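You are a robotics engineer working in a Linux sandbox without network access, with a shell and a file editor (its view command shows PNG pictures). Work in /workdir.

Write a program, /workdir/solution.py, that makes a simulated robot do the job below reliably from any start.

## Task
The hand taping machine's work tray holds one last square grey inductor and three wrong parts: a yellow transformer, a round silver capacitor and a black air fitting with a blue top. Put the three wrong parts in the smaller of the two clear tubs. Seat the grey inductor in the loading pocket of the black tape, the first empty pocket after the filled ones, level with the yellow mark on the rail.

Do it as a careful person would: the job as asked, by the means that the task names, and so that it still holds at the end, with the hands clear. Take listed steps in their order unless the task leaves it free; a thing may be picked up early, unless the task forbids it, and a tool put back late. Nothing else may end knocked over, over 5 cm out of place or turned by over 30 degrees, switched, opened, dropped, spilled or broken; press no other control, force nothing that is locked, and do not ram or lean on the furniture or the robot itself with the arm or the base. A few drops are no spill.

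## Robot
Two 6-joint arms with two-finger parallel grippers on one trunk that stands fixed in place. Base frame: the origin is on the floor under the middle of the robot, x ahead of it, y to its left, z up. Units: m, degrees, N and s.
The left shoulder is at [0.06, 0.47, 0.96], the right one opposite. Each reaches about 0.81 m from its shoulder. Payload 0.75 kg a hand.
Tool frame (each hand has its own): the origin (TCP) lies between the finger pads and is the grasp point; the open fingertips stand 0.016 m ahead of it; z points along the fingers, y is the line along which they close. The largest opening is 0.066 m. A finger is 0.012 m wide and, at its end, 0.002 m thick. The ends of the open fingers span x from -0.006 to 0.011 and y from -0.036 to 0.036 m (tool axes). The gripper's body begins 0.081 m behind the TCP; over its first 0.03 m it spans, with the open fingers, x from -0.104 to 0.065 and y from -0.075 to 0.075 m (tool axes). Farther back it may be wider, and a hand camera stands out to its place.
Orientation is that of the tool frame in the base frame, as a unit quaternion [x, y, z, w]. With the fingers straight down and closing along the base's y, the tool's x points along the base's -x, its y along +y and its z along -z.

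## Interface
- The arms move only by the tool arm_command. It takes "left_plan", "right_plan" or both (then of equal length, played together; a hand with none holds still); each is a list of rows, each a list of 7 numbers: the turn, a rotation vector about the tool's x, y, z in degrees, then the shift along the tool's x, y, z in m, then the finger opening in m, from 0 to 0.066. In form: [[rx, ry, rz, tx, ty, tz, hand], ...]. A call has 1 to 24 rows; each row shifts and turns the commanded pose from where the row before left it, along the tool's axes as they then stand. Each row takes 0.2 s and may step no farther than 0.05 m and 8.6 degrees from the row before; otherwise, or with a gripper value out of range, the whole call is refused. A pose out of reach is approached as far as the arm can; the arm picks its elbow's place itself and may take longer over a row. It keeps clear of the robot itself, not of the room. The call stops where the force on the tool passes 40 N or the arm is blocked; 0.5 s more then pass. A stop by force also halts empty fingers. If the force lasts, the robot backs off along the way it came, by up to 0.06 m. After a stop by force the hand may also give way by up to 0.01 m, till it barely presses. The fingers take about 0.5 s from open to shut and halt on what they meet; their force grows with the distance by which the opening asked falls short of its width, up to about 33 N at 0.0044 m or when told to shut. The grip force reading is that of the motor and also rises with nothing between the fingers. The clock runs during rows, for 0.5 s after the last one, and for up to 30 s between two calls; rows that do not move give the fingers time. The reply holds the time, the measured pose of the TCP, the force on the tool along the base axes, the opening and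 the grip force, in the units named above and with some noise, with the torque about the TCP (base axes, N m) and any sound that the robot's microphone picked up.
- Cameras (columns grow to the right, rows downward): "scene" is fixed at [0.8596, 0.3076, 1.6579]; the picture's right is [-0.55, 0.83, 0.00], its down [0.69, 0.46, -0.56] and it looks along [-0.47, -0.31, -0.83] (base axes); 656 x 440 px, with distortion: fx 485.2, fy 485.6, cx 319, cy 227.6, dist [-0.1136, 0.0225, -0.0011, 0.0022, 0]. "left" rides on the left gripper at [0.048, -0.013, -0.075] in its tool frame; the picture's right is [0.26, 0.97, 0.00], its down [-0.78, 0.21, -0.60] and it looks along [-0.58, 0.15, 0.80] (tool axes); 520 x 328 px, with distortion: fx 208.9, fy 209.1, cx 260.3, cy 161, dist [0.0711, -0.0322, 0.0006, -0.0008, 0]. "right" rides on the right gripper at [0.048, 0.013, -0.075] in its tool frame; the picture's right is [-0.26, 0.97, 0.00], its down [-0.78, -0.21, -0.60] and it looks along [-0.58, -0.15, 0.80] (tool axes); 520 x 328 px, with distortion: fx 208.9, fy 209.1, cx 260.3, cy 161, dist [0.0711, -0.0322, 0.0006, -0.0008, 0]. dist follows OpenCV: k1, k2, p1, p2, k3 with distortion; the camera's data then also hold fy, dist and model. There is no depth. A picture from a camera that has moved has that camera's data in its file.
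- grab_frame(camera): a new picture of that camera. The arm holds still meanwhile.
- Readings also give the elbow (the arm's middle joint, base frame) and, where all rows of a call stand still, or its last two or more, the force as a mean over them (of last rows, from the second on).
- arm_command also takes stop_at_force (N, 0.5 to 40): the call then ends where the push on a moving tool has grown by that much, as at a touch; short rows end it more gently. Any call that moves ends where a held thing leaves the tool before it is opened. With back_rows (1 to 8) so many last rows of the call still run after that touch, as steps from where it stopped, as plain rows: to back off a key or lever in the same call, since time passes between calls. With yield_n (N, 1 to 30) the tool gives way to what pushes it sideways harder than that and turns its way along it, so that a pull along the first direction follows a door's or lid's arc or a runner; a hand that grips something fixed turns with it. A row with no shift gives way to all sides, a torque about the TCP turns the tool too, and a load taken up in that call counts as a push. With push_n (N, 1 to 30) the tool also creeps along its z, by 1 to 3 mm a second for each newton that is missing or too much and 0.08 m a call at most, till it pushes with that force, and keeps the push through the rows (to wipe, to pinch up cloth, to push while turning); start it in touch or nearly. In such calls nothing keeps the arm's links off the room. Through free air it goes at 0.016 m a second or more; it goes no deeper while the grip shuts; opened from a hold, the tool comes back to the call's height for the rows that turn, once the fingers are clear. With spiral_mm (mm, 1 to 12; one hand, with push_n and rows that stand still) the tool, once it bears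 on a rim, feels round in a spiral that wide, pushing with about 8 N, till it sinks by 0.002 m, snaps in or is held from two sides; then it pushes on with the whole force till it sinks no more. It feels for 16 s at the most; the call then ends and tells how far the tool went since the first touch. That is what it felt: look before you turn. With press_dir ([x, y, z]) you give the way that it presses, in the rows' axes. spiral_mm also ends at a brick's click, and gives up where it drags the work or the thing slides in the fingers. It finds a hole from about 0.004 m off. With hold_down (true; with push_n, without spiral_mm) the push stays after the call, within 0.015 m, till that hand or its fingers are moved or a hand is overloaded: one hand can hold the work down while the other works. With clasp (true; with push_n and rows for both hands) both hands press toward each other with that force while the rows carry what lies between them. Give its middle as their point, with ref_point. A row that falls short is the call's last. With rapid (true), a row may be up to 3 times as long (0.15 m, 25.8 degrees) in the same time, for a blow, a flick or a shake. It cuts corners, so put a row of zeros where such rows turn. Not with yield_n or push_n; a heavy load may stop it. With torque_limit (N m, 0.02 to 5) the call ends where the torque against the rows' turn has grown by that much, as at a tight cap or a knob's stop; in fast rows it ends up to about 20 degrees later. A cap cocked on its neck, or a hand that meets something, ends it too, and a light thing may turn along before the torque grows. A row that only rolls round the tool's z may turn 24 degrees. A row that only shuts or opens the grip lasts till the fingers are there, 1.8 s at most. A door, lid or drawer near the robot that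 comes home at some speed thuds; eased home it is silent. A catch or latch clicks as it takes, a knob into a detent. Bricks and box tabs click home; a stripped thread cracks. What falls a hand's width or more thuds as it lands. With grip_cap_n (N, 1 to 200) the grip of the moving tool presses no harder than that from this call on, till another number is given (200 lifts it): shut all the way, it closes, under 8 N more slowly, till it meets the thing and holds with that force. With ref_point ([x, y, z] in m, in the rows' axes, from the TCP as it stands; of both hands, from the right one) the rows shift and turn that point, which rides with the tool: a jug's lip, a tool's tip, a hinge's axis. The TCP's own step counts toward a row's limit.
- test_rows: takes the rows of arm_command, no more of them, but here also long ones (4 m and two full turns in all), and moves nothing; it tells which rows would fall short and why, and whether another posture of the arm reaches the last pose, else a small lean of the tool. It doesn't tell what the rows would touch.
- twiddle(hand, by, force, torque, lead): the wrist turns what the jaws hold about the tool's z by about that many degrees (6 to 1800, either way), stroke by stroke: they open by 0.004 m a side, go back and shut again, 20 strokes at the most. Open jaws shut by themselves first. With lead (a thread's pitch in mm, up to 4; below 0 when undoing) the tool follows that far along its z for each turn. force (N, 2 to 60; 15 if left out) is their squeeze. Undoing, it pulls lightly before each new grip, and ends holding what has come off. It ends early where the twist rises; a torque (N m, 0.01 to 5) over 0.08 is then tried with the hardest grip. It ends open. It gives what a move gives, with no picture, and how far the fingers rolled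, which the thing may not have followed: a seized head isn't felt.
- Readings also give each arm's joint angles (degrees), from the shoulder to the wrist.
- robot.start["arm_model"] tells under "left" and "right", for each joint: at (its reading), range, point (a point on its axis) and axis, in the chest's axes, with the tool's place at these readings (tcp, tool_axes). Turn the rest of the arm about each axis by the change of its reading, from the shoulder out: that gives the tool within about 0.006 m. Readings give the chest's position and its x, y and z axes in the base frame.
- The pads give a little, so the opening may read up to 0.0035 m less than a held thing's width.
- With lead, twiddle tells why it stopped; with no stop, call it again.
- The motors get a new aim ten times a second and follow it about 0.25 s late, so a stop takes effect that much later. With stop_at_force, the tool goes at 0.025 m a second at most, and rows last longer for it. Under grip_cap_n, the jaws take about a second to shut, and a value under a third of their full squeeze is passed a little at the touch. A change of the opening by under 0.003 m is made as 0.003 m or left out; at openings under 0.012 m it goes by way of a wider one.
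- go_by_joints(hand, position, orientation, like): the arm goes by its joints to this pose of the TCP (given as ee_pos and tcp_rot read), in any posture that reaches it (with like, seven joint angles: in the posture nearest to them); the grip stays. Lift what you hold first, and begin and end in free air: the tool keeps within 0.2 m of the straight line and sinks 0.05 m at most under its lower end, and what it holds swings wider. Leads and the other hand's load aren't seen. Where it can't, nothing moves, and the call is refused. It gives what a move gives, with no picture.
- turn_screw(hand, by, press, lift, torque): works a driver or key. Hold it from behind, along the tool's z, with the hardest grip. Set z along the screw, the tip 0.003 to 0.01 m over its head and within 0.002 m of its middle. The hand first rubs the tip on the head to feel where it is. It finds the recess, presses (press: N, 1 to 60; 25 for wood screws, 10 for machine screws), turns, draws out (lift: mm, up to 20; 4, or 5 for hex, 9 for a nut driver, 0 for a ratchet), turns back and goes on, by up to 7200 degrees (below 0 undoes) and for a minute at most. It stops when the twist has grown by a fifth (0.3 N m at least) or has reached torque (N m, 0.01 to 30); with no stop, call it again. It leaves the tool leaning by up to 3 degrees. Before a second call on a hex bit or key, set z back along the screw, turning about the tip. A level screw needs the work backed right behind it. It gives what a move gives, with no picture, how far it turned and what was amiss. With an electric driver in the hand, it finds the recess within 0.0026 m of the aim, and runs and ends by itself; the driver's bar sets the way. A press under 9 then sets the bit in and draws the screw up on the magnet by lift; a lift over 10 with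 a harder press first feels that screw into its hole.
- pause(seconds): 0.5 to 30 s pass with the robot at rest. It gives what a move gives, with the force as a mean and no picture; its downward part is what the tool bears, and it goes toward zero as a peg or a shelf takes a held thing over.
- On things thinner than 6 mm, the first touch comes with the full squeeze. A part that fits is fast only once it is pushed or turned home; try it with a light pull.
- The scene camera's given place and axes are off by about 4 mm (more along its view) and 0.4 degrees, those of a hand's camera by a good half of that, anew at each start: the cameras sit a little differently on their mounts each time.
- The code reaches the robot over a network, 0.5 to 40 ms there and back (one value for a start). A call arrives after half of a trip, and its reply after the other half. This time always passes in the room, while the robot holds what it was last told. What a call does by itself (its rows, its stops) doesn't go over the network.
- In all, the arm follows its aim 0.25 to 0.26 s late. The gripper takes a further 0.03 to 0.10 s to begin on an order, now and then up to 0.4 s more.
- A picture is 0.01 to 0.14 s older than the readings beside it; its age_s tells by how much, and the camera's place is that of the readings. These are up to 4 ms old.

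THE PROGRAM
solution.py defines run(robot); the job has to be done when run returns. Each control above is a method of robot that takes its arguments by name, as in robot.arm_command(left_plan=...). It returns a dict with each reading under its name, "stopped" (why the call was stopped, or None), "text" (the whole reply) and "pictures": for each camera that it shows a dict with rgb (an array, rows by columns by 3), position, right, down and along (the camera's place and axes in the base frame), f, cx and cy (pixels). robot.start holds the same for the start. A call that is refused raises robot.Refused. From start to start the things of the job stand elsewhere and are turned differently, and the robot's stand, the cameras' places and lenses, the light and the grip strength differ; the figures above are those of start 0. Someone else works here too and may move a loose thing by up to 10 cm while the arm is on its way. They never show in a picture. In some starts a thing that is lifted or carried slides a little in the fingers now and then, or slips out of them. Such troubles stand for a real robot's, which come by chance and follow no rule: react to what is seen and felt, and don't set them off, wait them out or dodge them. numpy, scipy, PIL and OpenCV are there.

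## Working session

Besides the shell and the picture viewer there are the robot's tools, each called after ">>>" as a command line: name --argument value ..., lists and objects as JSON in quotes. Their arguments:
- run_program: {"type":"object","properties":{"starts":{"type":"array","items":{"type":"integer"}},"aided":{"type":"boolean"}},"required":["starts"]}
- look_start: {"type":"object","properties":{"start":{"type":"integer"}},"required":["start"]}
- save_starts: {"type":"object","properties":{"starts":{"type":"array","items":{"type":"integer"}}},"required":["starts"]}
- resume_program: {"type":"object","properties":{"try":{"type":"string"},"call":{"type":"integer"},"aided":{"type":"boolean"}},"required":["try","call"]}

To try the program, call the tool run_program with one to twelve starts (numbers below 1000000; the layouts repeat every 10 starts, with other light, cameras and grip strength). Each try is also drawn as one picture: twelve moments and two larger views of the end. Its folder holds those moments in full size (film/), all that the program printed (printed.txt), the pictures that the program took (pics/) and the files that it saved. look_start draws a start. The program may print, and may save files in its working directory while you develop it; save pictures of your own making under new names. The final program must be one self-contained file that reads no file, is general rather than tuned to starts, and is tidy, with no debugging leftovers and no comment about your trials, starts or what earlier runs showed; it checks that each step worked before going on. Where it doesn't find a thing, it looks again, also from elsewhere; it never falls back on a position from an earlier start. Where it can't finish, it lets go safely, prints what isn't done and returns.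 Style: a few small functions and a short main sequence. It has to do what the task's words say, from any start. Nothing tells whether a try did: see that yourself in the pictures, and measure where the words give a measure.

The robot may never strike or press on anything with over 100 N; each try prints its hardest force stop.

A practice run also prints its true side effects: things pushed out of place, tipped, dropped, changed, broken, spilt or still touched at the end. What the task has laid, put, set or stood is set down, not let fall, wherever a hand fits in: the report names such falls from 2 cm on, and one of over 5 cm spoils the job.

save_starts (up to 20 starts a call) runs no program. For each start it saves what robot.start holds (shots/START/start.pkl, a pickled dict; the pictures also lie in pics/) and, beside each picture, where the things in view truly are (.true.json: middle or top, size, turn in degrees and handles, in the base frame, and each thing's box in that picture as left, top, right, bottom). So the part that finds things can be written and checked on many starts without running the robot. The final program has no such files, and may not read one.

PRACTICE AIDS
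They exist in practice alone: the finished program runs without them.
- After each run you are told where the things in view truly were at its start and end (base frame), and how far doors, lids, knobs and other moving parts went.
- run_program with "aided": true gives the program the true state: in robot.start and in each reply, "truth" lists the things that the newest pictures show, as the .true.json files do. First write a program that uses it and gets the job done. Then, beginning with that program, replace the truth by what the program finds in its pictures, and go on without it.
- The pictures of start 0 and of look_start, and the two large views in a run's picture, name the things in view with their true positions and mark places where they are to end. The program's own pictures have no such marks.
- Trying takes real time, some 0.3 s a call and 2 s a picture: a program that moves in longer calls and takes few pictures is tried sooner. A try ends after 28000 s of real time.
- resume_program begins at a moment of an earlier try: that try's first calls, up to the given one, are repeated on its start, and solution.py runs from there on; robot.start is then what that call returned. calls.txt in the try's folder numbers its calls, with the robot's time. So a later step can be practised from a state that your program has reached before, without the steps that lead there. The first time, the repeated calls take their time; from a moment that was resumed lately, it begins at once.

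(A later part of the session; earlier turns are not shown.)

View /tmp/m0.png

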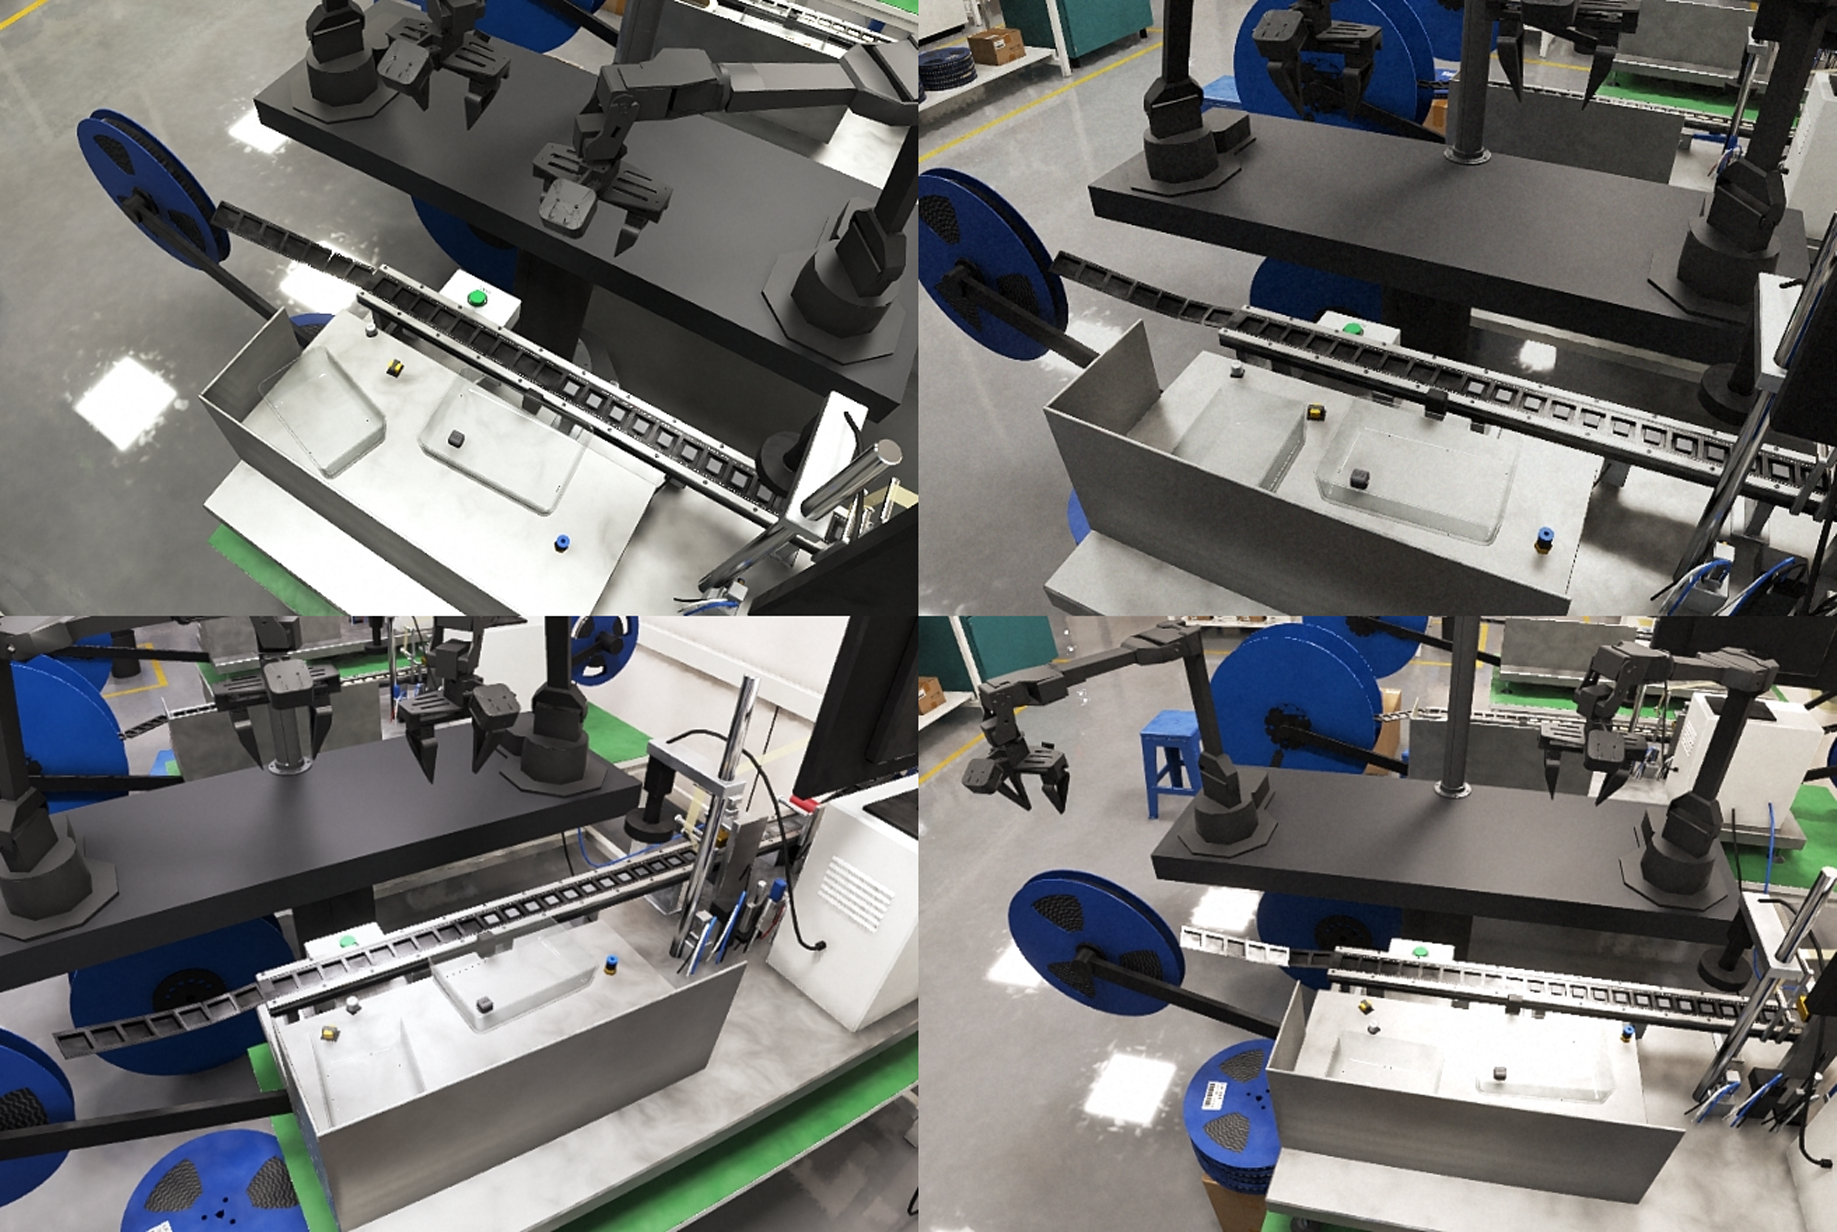

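View /tmp/m4.png

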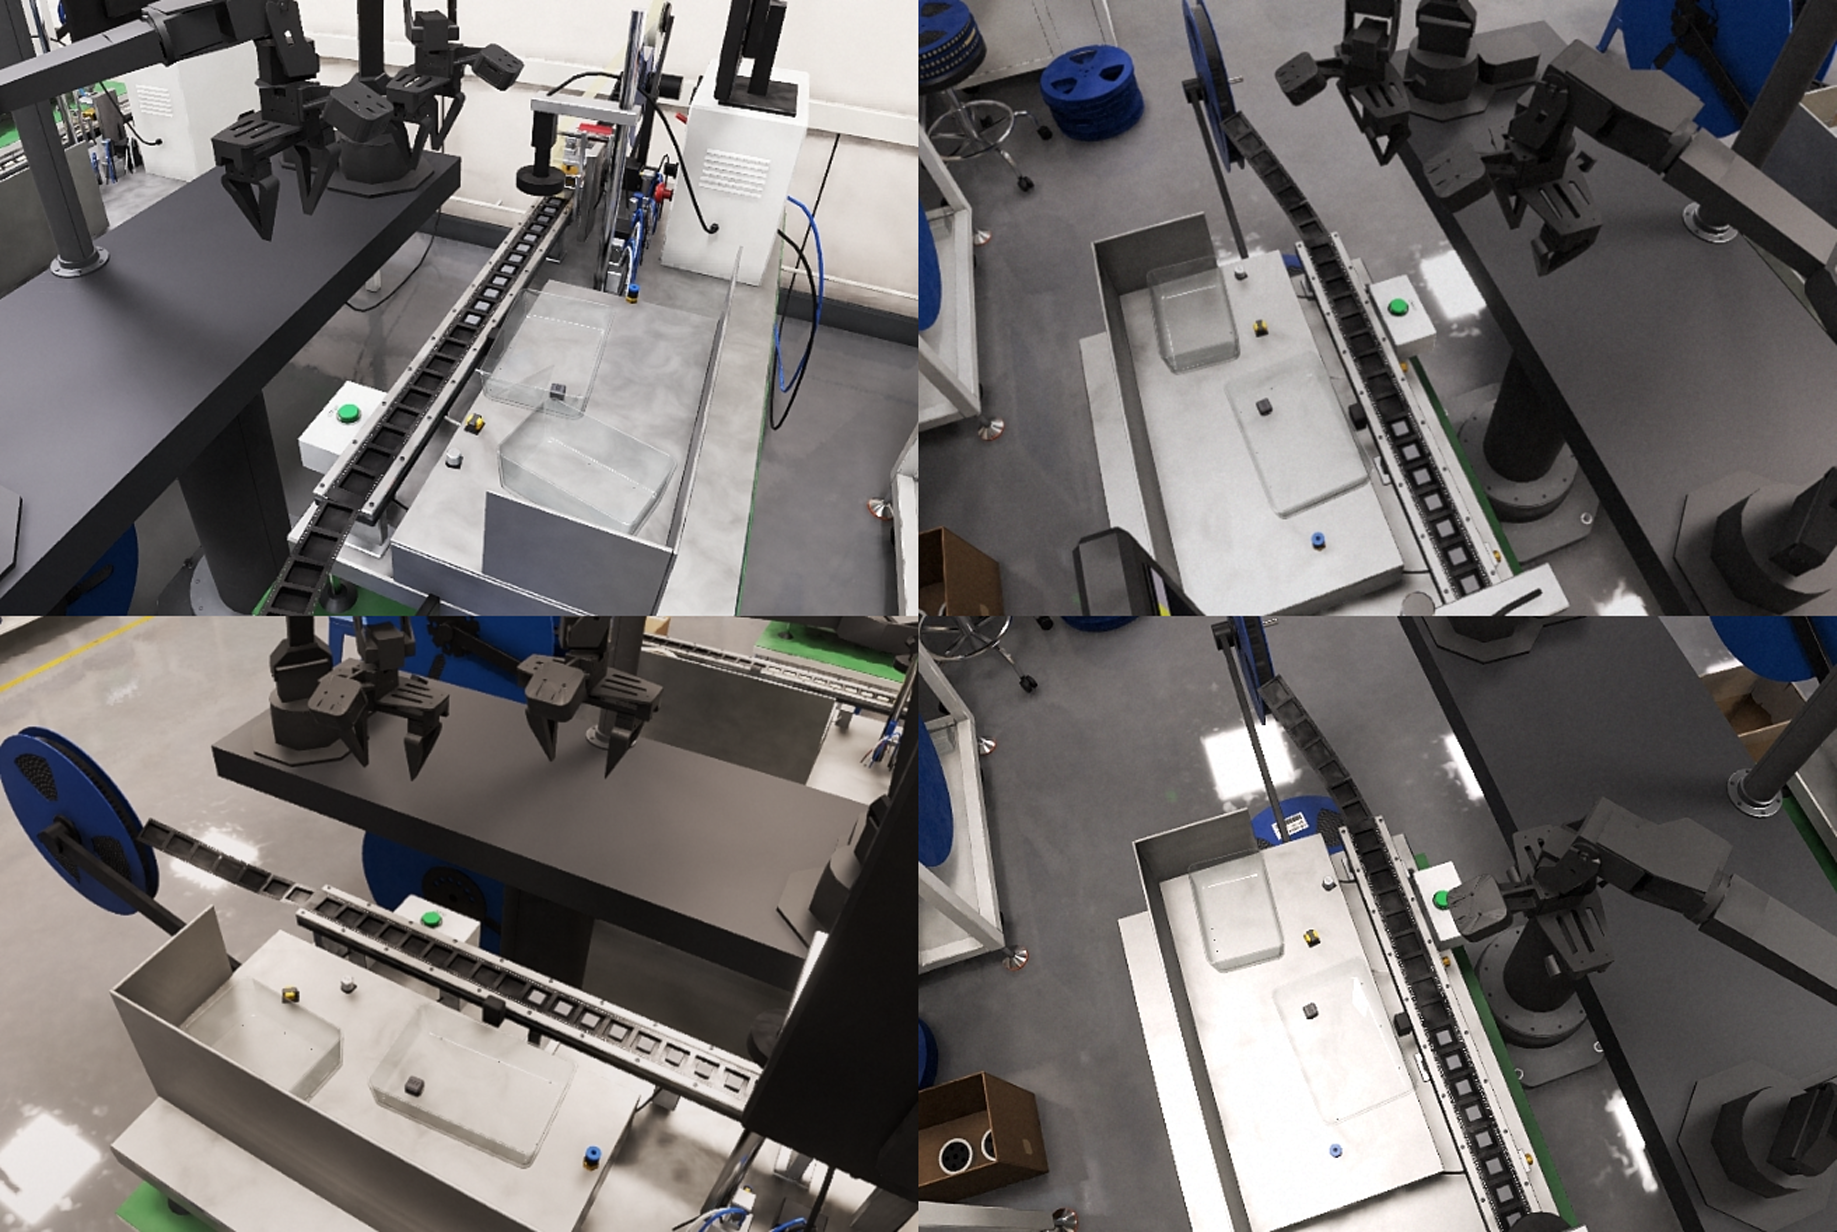

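View /tmp/m8.png

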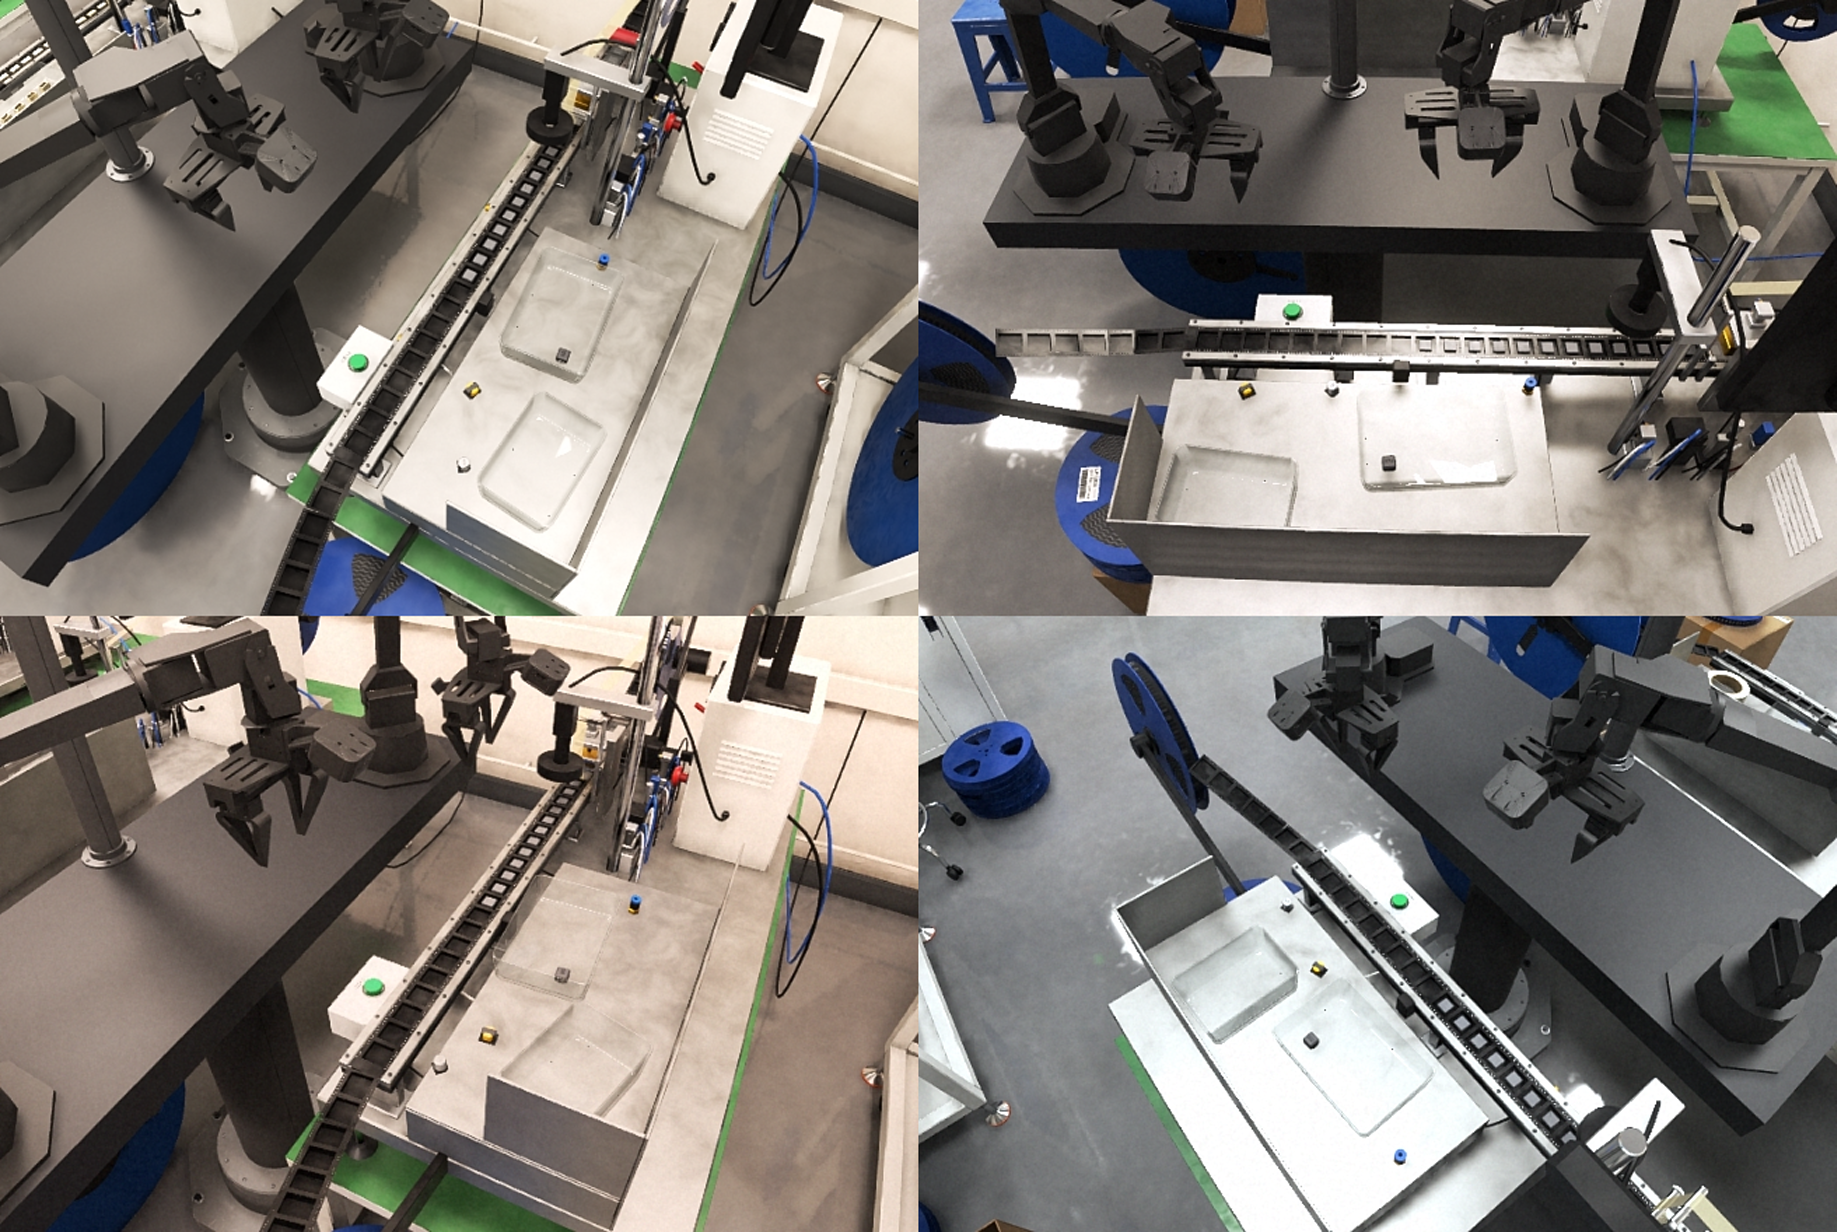

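```bash
mkdir -p /workdir/dev; cd /workdir; cat > solution.py <<'EOF'
import pickle, os, sys
import numpy as np
from scipy.spatial.transform import Rotation as Rot

LOG=[]
def tool(yaw, tilt, lean=0):
    R0=np.diag([-1.,1,-1])
    return Rot.from_euler('z',yaw,degrees=True).as_matrix()@Rot.from_euler('y',-tilt,degrees=True).as_matrix()@Rot.from_euler('x',lean,degrees=True).as_matrix()@R0

class Arm:
    def __init__(s,robot,side):
        s.robot,s.side=robot,side
        s.r=robot.start
        s.p=np.array(s.r[side+'_ee_pos']); s.R=Rot.from_quat(s.r[side+'_tcp_rot']).as_matrix(); s.w=0.066
    def meas(s):
        return np.array(s.r[s.side+'_ee_pos']), Rot.from_quat(s.r[s.side+'_tcp_rot']).as_matrix()
    def go(s,p,R,w=None,step=0.04,**kw):
        p=np.array(p,float)
        if w is not None: s.w=w
        rv=Rot.from_matrix(s.R.T@R).as_rotvec()
        n=int(max(1,np.ceil(np.linalg.norm(p-s.p)/step),np.ceil(np.degrees(np.linalg.norm(rv))/8)))
        rows=[]
        for i in range(n):
            Ri=s.R@Rot.from_rotvec(rv*i/n).as_matrix()
            rows.append([*np.degrees(rv/n),*(Ri.T@(p-s.p)/n),s.w])
        rows=[[float(v) for v in r] for r in rows]
        s.r=s.robot.arm_command(**{s.side+'_plan':rows},**kw)
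        s.p,s.R=p,R
        mp,mR=s.meas()
        print(s.side,'t',s.r['time'],'cmd',p.round(4),'err',((mp-p)*1000).round(1),np.degrees(Rot.from_matrix(mR@R.T).as_rotvec()).round(2),'F',s.r[s.side+'_ft_force'],s.r['stopped'],list(s.r.get('pictures',{})), s.r[s.side+'_joint angles'])
        LOG.append(('move',s.side,p,R,s.r))
    def look(s,cam=None):
        r=s.robot.grab_frame(camera=cam or s.side)
        LOG.append(('look',cam or s.side,s.p,s.R,r))
        return r

def run(robot):
    print(os.getcwd(), sys.version, os.path.exists('/workdir/dev'), [m for m in dir(robot) if not m.startswith('_')])
    L,Rr=Arm(robot,'left'),Arm(robot,'right')
    try:
        L.go(L.p,L.R); print(L.r['text']); L.go(L.p,L.R); L.go(L.p,L.R)
        r=L.look(); print(r.keys(), r['text'])
        L.go([0.42,0.16,0.98],tool(0,0)); L.look(); L.go(L.p,L.R)
        L.go([0.40,0.16,0.90],tool(0,0)); L.look(); L.go(L.p,L.R)
        L.go([0.39,0.16,0.86],tool(0,0)); L.look(); L.look('scene')
        L.go([0.39,0.16,0.93],tool(0,0))
        L.go([0.50,0.16,0.93],tool(0,0)); L.look()
        L.go([0.52,0.12,0.90],tool(-20,20)); L.look()
        L.go([0.56,0.27,0.90],tool(0,10)); L.look()
        L.go([0.40,0.25,1.0],tool(0,0)); L.look()
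        Rr.go([0.45,-0.08,1.0],tool(30,0)); Rr.look()
        Rr.go([0.46,-0.09,0.90],tool(30,0)); Rr.look()
        Rr.go([0.50,-0.09,0.95],tool(30,15)); Rr.look()
        Rr.go([0.58,-0.08,0.95],tool(35,30)); Rr.look(); Rr.look('scene'); L.look()
        t=robot.test_rows(right_plan=[[0,0,0,0,0,0.2,0.066]]); print(t)
    finally:
        pickle.dump(LOG,open('log.pkl','wb'))
EOF
```

```text
(no output)
```

>>> run_program --starts '[0]' --aided true

```text
start 0: the program ran to its end; ended at 18 s after 33 calls; force stops 0; side effects: none; picture: runs/002_start0/film.png
truly, at the start (base frame, m): transformer middle [0.495, -0.035, 0.803], turned 8.0 degrees; far hand taper reject tub middle [0.616, -0.064, 0.826], turned -106.0 degrees; capacitor middle [0.462, -0.103, 0.804], turned -44.0 degrees; air fitting middle [0.59, 0.289, 0.807], turned -19.0 degrees; inductor middle [0.542, 0.101, 0.807], turned -84.0 degrees; far hand taper loading pocket top [0.39, 0.16, 0.802], turned -90.0 degrees; inductor feed tub middle [0.514, 0.16, 0.818], turned -86.0 degrees; far hand taper feed button middle [0.308, -0.01, 0.778], slid to -0.0 (shut 0.0, open 0.004)
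truly, at the end (base frame, m): transformer middle [0.495, -0.035, 0.803], turned 8.0 degrees; far hand taper reject tub middle [0.616, -0.064, 0.826], turned -106.0 degrees; capacitor middle [0.462, -0.103, 0.804], turned -44.0 degrees; air fitting middle [0.59, 0.289, 0.807], turned -19.0 degrees; inductor middle [0.542, 0.101, 0.807], turned -84.0 degrees; far hand taper loading pocket top [0.39, 0.16, 0.802], turned -90.0 degrees; inductor feed tub middle [0.514, 0.16, 0.818], turned -86.0 degrees; far hand taper feed button middle [0.308, -0.01, 0.778], slid to -0.0 (shut 0.0, open 0.004)
truly, parts that move: far hand taper feed button slides from 0 (shut) to 4 (open) mm: -0 at the start, -0 to -0 on the way, -0 at the end
9.4, 38.0, 0.0, 69.0, -7.5, 56.7, 23.0]
left t 11.8 cmd [0.56 0.27 0.9 ] err [ -2.5   1.6 -15.1] [ 0.5   1.62 -0.42] F [-4.3, 2.6, -6.1] None [] [23.1, 35.4, 0.0, 71.6, -4.1, 65.6, 24.1]
left t 13.4 cmd [0.4  0.25 1.  ] err [ 6.3  1.6 -8.8] [0.34 0.57 0.23] F [15.6, -9.5, 1.2] None [] [32.2, 11.2, 0.0, 88.8, 0.0, 80.8, 32.4]
right t 14.9 cmd [ 0.45 -0.08  1.  ] err [-2.2  0.   2. ] [ 0.33  0.09 -0.34] F [-19.9, -20.8, -9.1] None [] [45.1, 47.3, 0.0, 26.8, 0.3, 105.7, 15.5]
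right t 16.1 cmd [ 0.46 -0.09  0.9 ] err [ -0.2   0.7 -12.7] [-0.61  1.38  0.02] F [19.1, 19.6, 1.3] None [] [43.5, 46.7, 0.0, 50.1, 0.4, 84.7, 13.4]
right t 17.1 cmd [ 0.5  -0.09  0.95] err [ -0.2   1.5 -17. ] [-0.76  1.96  0.13] F [21.1, 20.4, 2.6] None [] [41.7, 40.2, 0.0, 54.1, -2.3, 73.0, 12.0]
right t 18.3 cmd [ 0.58 -0.08  0.95] err [-2.8 -1.7  2.8] [0.12 0.74 0.17] F [-17.8, -12.0, -2.4] None [] [37.1, 43.3, 0.0, 48.8, -0.7, 58.5, 2.3]
{'stopped': None, 'text': 'right hand would fall short: row 1 (row 1: joint 2 at its end (1 is at the shoulder); short by 0.098 m and 0.0 degrees; no clear posture reaches the last pose from here)', 'right hand would fall short': 'row 1 (row 1: joint 2 at its end (1 is at the shoulder); short by 0.098 m and 0.0 degrees; no clear posture reaches the last pose from here)', 'truth': [{'name': 'transformer', 'centre': [0.495, -0.035, 0.803], 'size': [0.022, 0.018, 0.015], 'yaw': 8.0, 'tilt': 0, 'foot_top_z': [0.796, 0.811]}, {'name': 'far hand taper reject tub', 'centre': [0.616, -0.064, 0.826], 'size': [0.16, 0.11, 0.06], 'yaw': -106.0, 'tilt': 0, 'foot_top_z': [0.796, 0.856]}, {'name': 'capacitor', 'centre': [0.462, -0.103, 0.804], 'size': [0.017, 0.017, 0.017], 'yaw': -44.0, 'tilt': 0, 'foot_top_z': [0.796, 0.813]}, {'name': 'air fitting', 'centre': [0.59, 0.289, 0.807], 'size': [0.018, 0.018, 0.022], 'yaw': -19.0, 'tilt': 0, 'foot_top_z': [0.796, 0.818]}, {'name': 'inductor', 'centre': [0.542, 0.101, 0.807], 'size': [0.018, 0.018, 0.014], 'yaw': -84.0, 'tilt': 0, 'foot_top_z': [0.8, 0.814]}, {'name': 'far hand taper loading pocket', 'top': [0.39, 0.16, 0.802], 'size': [0.03, 0.03], 'yaw': -90.0}, {'name': 'inductor feed tub', 'centre': [0.514, 0.16, 0.818], 'size': [0.2, 0.135, 0.045], 'yaw': -86.0, 'tilt': 0, 'foot_top_z': [0.796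, 0.841]}, {'name': 'far hand taper feed button', 'centre': [0.308, -0.01, 0.778], 'handles': [[0.308, -0.01, 0.782]], 'moves': 'slides', 'axis': [0.0, 0.0, -1.0], 'now': -0.0, 'shut_open': [0.0, 0.004]}], 'pictures': {}}
```

```bash
cd /workdir; ls runs/002_start0 runs/002_start0/pics; cat runs/002_start0/printed.txt | cut -c1-400 | head -70; cat runs/002_start0/calls.txt | head -5 | cut -c1-300; cat runs/002_start0/pics/*left.true.json | head -c 1500
```

```text
runs/002_start0:
calls.txt
film
film.png
log.pkl
pics
printed.txt
solution.py

runs/002_start0/pics:
000_left.json
000_left.png
000_right.json
000_right.png
000_scene.json
000_scene.png
004_left.json
004_left.png
006_left.json
006_left.png
010_left.json
010_left.png
013_left.json
013_left.png
014_scene.json
014_scene.png
017_left.json
017_left.png
019_left.json
019_left.png
021_left.json
021_left.png
024_left.json
024_left.png
026_right.json
026_right.png
028_right.json
028_right.png
030_right.json
030_right.png
032_right.json
032_right.png
033_scene.json
033_scene.png
034_left.json
034_left.png
/workdir/runs/002_start0 3.13.15 (main, Aug  5 2026, 12:25:43) [GCC 15.3.0] True ['Refused', 'start']
left t 0.8 cmd [0.32   0.1521 1.0425] err [-0.2  0.3  0. ] [ 0.11 -0.   -0.  ] F [-3.2, 3.8, -3.9] None [] [50.7, 10.5, 0.0, 79.9, 0.0, 90.4, 50.7]
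time: 0.8
left_ee_pos: [0.3198, 0.1524, 1.0425]
left_tcp_rot: [0.0, 1.0, 0.005, -0.004]
left_ft_force: [-3.2, 3.8, -3.9]
left_mean force: [-2.72, 2.82, -2.81]
left_torque: [-0.23, -0.24, -0.01]
left_width: 0.0659
left_gripper_force: 0.1
left_joint angles: [50.7, 10.5, 0.0, 79.9, 0.0, 90.4, 50.7]
left_elbow: [0.1321, 0.3822, 1.2439]
right_ee_pos: [0.2766, -0.0871, 1.094]
right_tcp_rot: [0.0, 1.0, -0.006, -0.003]
right_ft_force: [-2.9, -5.9, -5.0]
right_mean force: [-2.55, -4.19, -3.95]
right_torque: [0.31, -0.15, -0.01]
right_width: 0.0659
right_gripper_force: 0.1
right_joint angles: [60.5, 18.2, 0.0, 58.9, 0.0, 103.7, 60.4]
right_elbow: [0.1341, -0.339, 1.2262]
left joints allow a turn about the tool's z of: [220.0, -120.0]
chest position: [0.0002, -0.0002, 0.9599]
chest axes: [[1.0, 0.0, 0.0], [0.0, 1.0, 0.0], [0.0, 0.0, 1.0]]
left t 1.5 cmd [0.32   0.1521 1.0425] err [-0.2  0.3  0.1] [ 0.11 -0.   -0.  ] F [-3.8, 4.2, -3.7] None [] [50.7, 10.5, 0.0, 79.9, 0.0, 90.4, 50.7]
left t 2.2 cmd [0.32   0.1521 1.0425] err [-0.1  0.3  0.1] [ 0.11 -0.   -0.  ] F [-3.0, 4.0, -2.9] None [] [50.7, 10.5, 0.0, 79.9, 0.0, 90.4, 50.7]
dict_keys(['stopped', 'text', 'taken', 'truth', 'pictures']) taken
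left t 3.4 cmd [0.42 0.16 0.98] err [-2.6  0.7  3.6] [0.   0.11 0.11] F [-13.5, 12.0, -4.2] None [] [40.9, 23.5, 0.0, 71.8, 0.1, 84.8, 41.0]
left t 4.1 cmd [0.42 0.16 0.98] err [-1.1  0.1  4.1] [-0.11  0.    0.11] F [-14.9, 11.5, -3.6] None [] [40.8, 23.7, 0.0, 71.4, 0.1, 84.8, 40.8]
left t 5.3 cmd [0.4  0.16 0.9 ] err [ 2.1 -1.4  7.9] [-0.57 -0.57  0.11] F [2.5, -0.5, 6.0] None [] [42.3, 24.2, 0.0, 85.6, 0.1, 69.4, 42.3]
left t 6.0 cmd [0.4  0.16 0.9 ] err [ 1.7 -1.3  7. ] [-0.57 -0.57  0.11] F [2.7, -1.5, 6.2] None [] [42.3, 24.2, 0.0, 85.7, 0.1, 69.2, 42.3]
left t 7.0 cmd [0.39 0.16 0.86] err [ 2.5 -1.4  8.4] [-0.57 -0.57  0.23] F [2.8, -0.9, 5.6] None [] [43.1, 26.0, 0.0, 90.9, 0.0, 62.3, 43.2]
left t 8.0 cmd [0.39 0.16 0.93] err [ -1.    2.3 -15.6] [1.26 1.26 0.23] F [0.5, 0.0, -8.7] None [] [43.1, 23.3, 0.0, 85.8, 0.0, 72.8, 43.2]
left t 9.1 cmd [0.5  0.16 0.93] err [-2.2 -0.3  2.8] [-0.11 -0.23  0.11] F [-20.0, 12.9, -4.5] None [] [35.3, 39.4, 0.0, 54.7, 0.0, 85.7, 35.4]
left t 10.4 cmd [0.52 0.12 0.9 ] err [ -1.9   2.  -18.5] [1.14 2.18 0.49] F [20.6, -16.3, -1.9] None [] [39.4, 38.0, 0.0, 69.0, -7.5, 56.7, 23.0]
left t 11.8 cmd [0.56 0.27 0.9 ] err [ -2.5   1.6 -15.1] [ 0.5   1.62 -0.42] F [-4.3, 2.6, -6.1] None [] [23.1, 35.4, 0.0, 71.6, -4.1, 65.6, 24.1]
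left t 13.4 cmd [0.4  0.25 1.  ] err [ 6.3  1.6 -8.8] [0.34 0.57 0.23] F [15.6, -9.5, 1.2] None [] [32.2, 11.2, 0.0, 88.8, 0.0, 80.8, 32.4]
right t 14.9 cmd [ 0.45 -0.08  1.  ] err [-2.2  0.   2. ] [ 0.33  0.09 -0.34] F [-19.9, -20.8, -9.1] None [] [45.1, 47.3, 0.0, 26.8, 0.3, 105.7, 15.5]
right t 16.1 cmd [ 0.46 -0.09  0.9 ] err [ -0.2   0.7 -12.7] [-0.61  1.38  0.02] F [19.1, 19.6, 1.3] None [] [43.5, 46.7, 0.0, 50.1, 0.4, 84.7, 13.4]
right t 17.1 cmd [ 0.5  -0.09  0.95] err [ -0.2   1.5 -17. ] [-0.76  1.96  0.13] F [21.1, 20.4, 2.6] None [] [41.7, 40.2, 0.0, 54.1, -2.3, 73.0, 12.0]
right t 18.3 cmd [ 0.58 -0.08  0.95] err [-2.8 -1.7  2.8] [0.12 0.74 0.17] F [-17.8, -12.0, -2.4] None [] [37.1, 43.3, 0.0, 48.8, -0.7, 58.5, 2.3]
{'stopped': None, 'text': 'right hand would fall short: row 1 (row 1: joint 2 at its end (1 is at the shoulder); short by 0.098 m and 0.0 degrees; no clear posture reaches the last pose from here)', 'right hand would fall short': 'row 1 (row 1: joint 2 at its end (1 is at the shoulder); short by 0.098 m and 0.0 degrees; no clear posture reaches the last pose from here)', 'truth': [{'name': 'transf
1 0.8 s arm_command
2 1.5 s arm_command
3 2.2 s arm_command
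4 2.2 s grab_frame
5 3.4 s arm_commandcat: 'runs/002_start0/pics/*left.true.json': No such file or directory
```

```bash
cd /workdir; cat > dev/mont.py <<'EOF'
import sys, cv2, numpy as np
def montage(files,out,cols=2,scale=1.7):
    ims=[]
    for f in files:
        im=cv2.imread(f) if isinstance(f,str) else f
        ims.append(im)
    h=max(i.shape[0] for i in ims); w=max(i.shape[1] for i in ims)
    T=[]
    for f,im in zip(files,ims):
        t=np.zeros((h,w,3),np.uint8); t[:im.shape[0],:im.shape[1]]=im
        t=cv2.resize(t,None,fx=scale,fy=scale,interpolation=cv2.INTER_CUBIC)
        if isinstance(f,str): cv2.putText(t,'/'.join(f.split('/')[-3:]).replace('/pics',''),(4,14),0,0.5,(0,0,255),1)
        T.append(t)
    while len(T)%cols: T.append(np.zeros_like(T[0]))
    cv2.imwrite(out,np.vstack([np.hstack(T[i:i+cols]) for i in range(0,len(T),cols)]))
if __name__=='__main__':
    montage(sys.argv[4:],sys.argv[1],int(sys.argv[2]),float(sys.argv[3]))
EOF
P=runs/002_start0/pics; python3 dev/mont.py /tmp/a.png 2 1.7 $P/006_left.png $P/010_left.png $P/013_left.png $P/017_left.png $P/019_left.png $P/021_left.png;  python3 dev/mont.py /tmp/b.png 2 1.7 $P/026_right.png $P/028_right.png $P/030_right.png $P/032_right.png
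```

```text
(no output)
```

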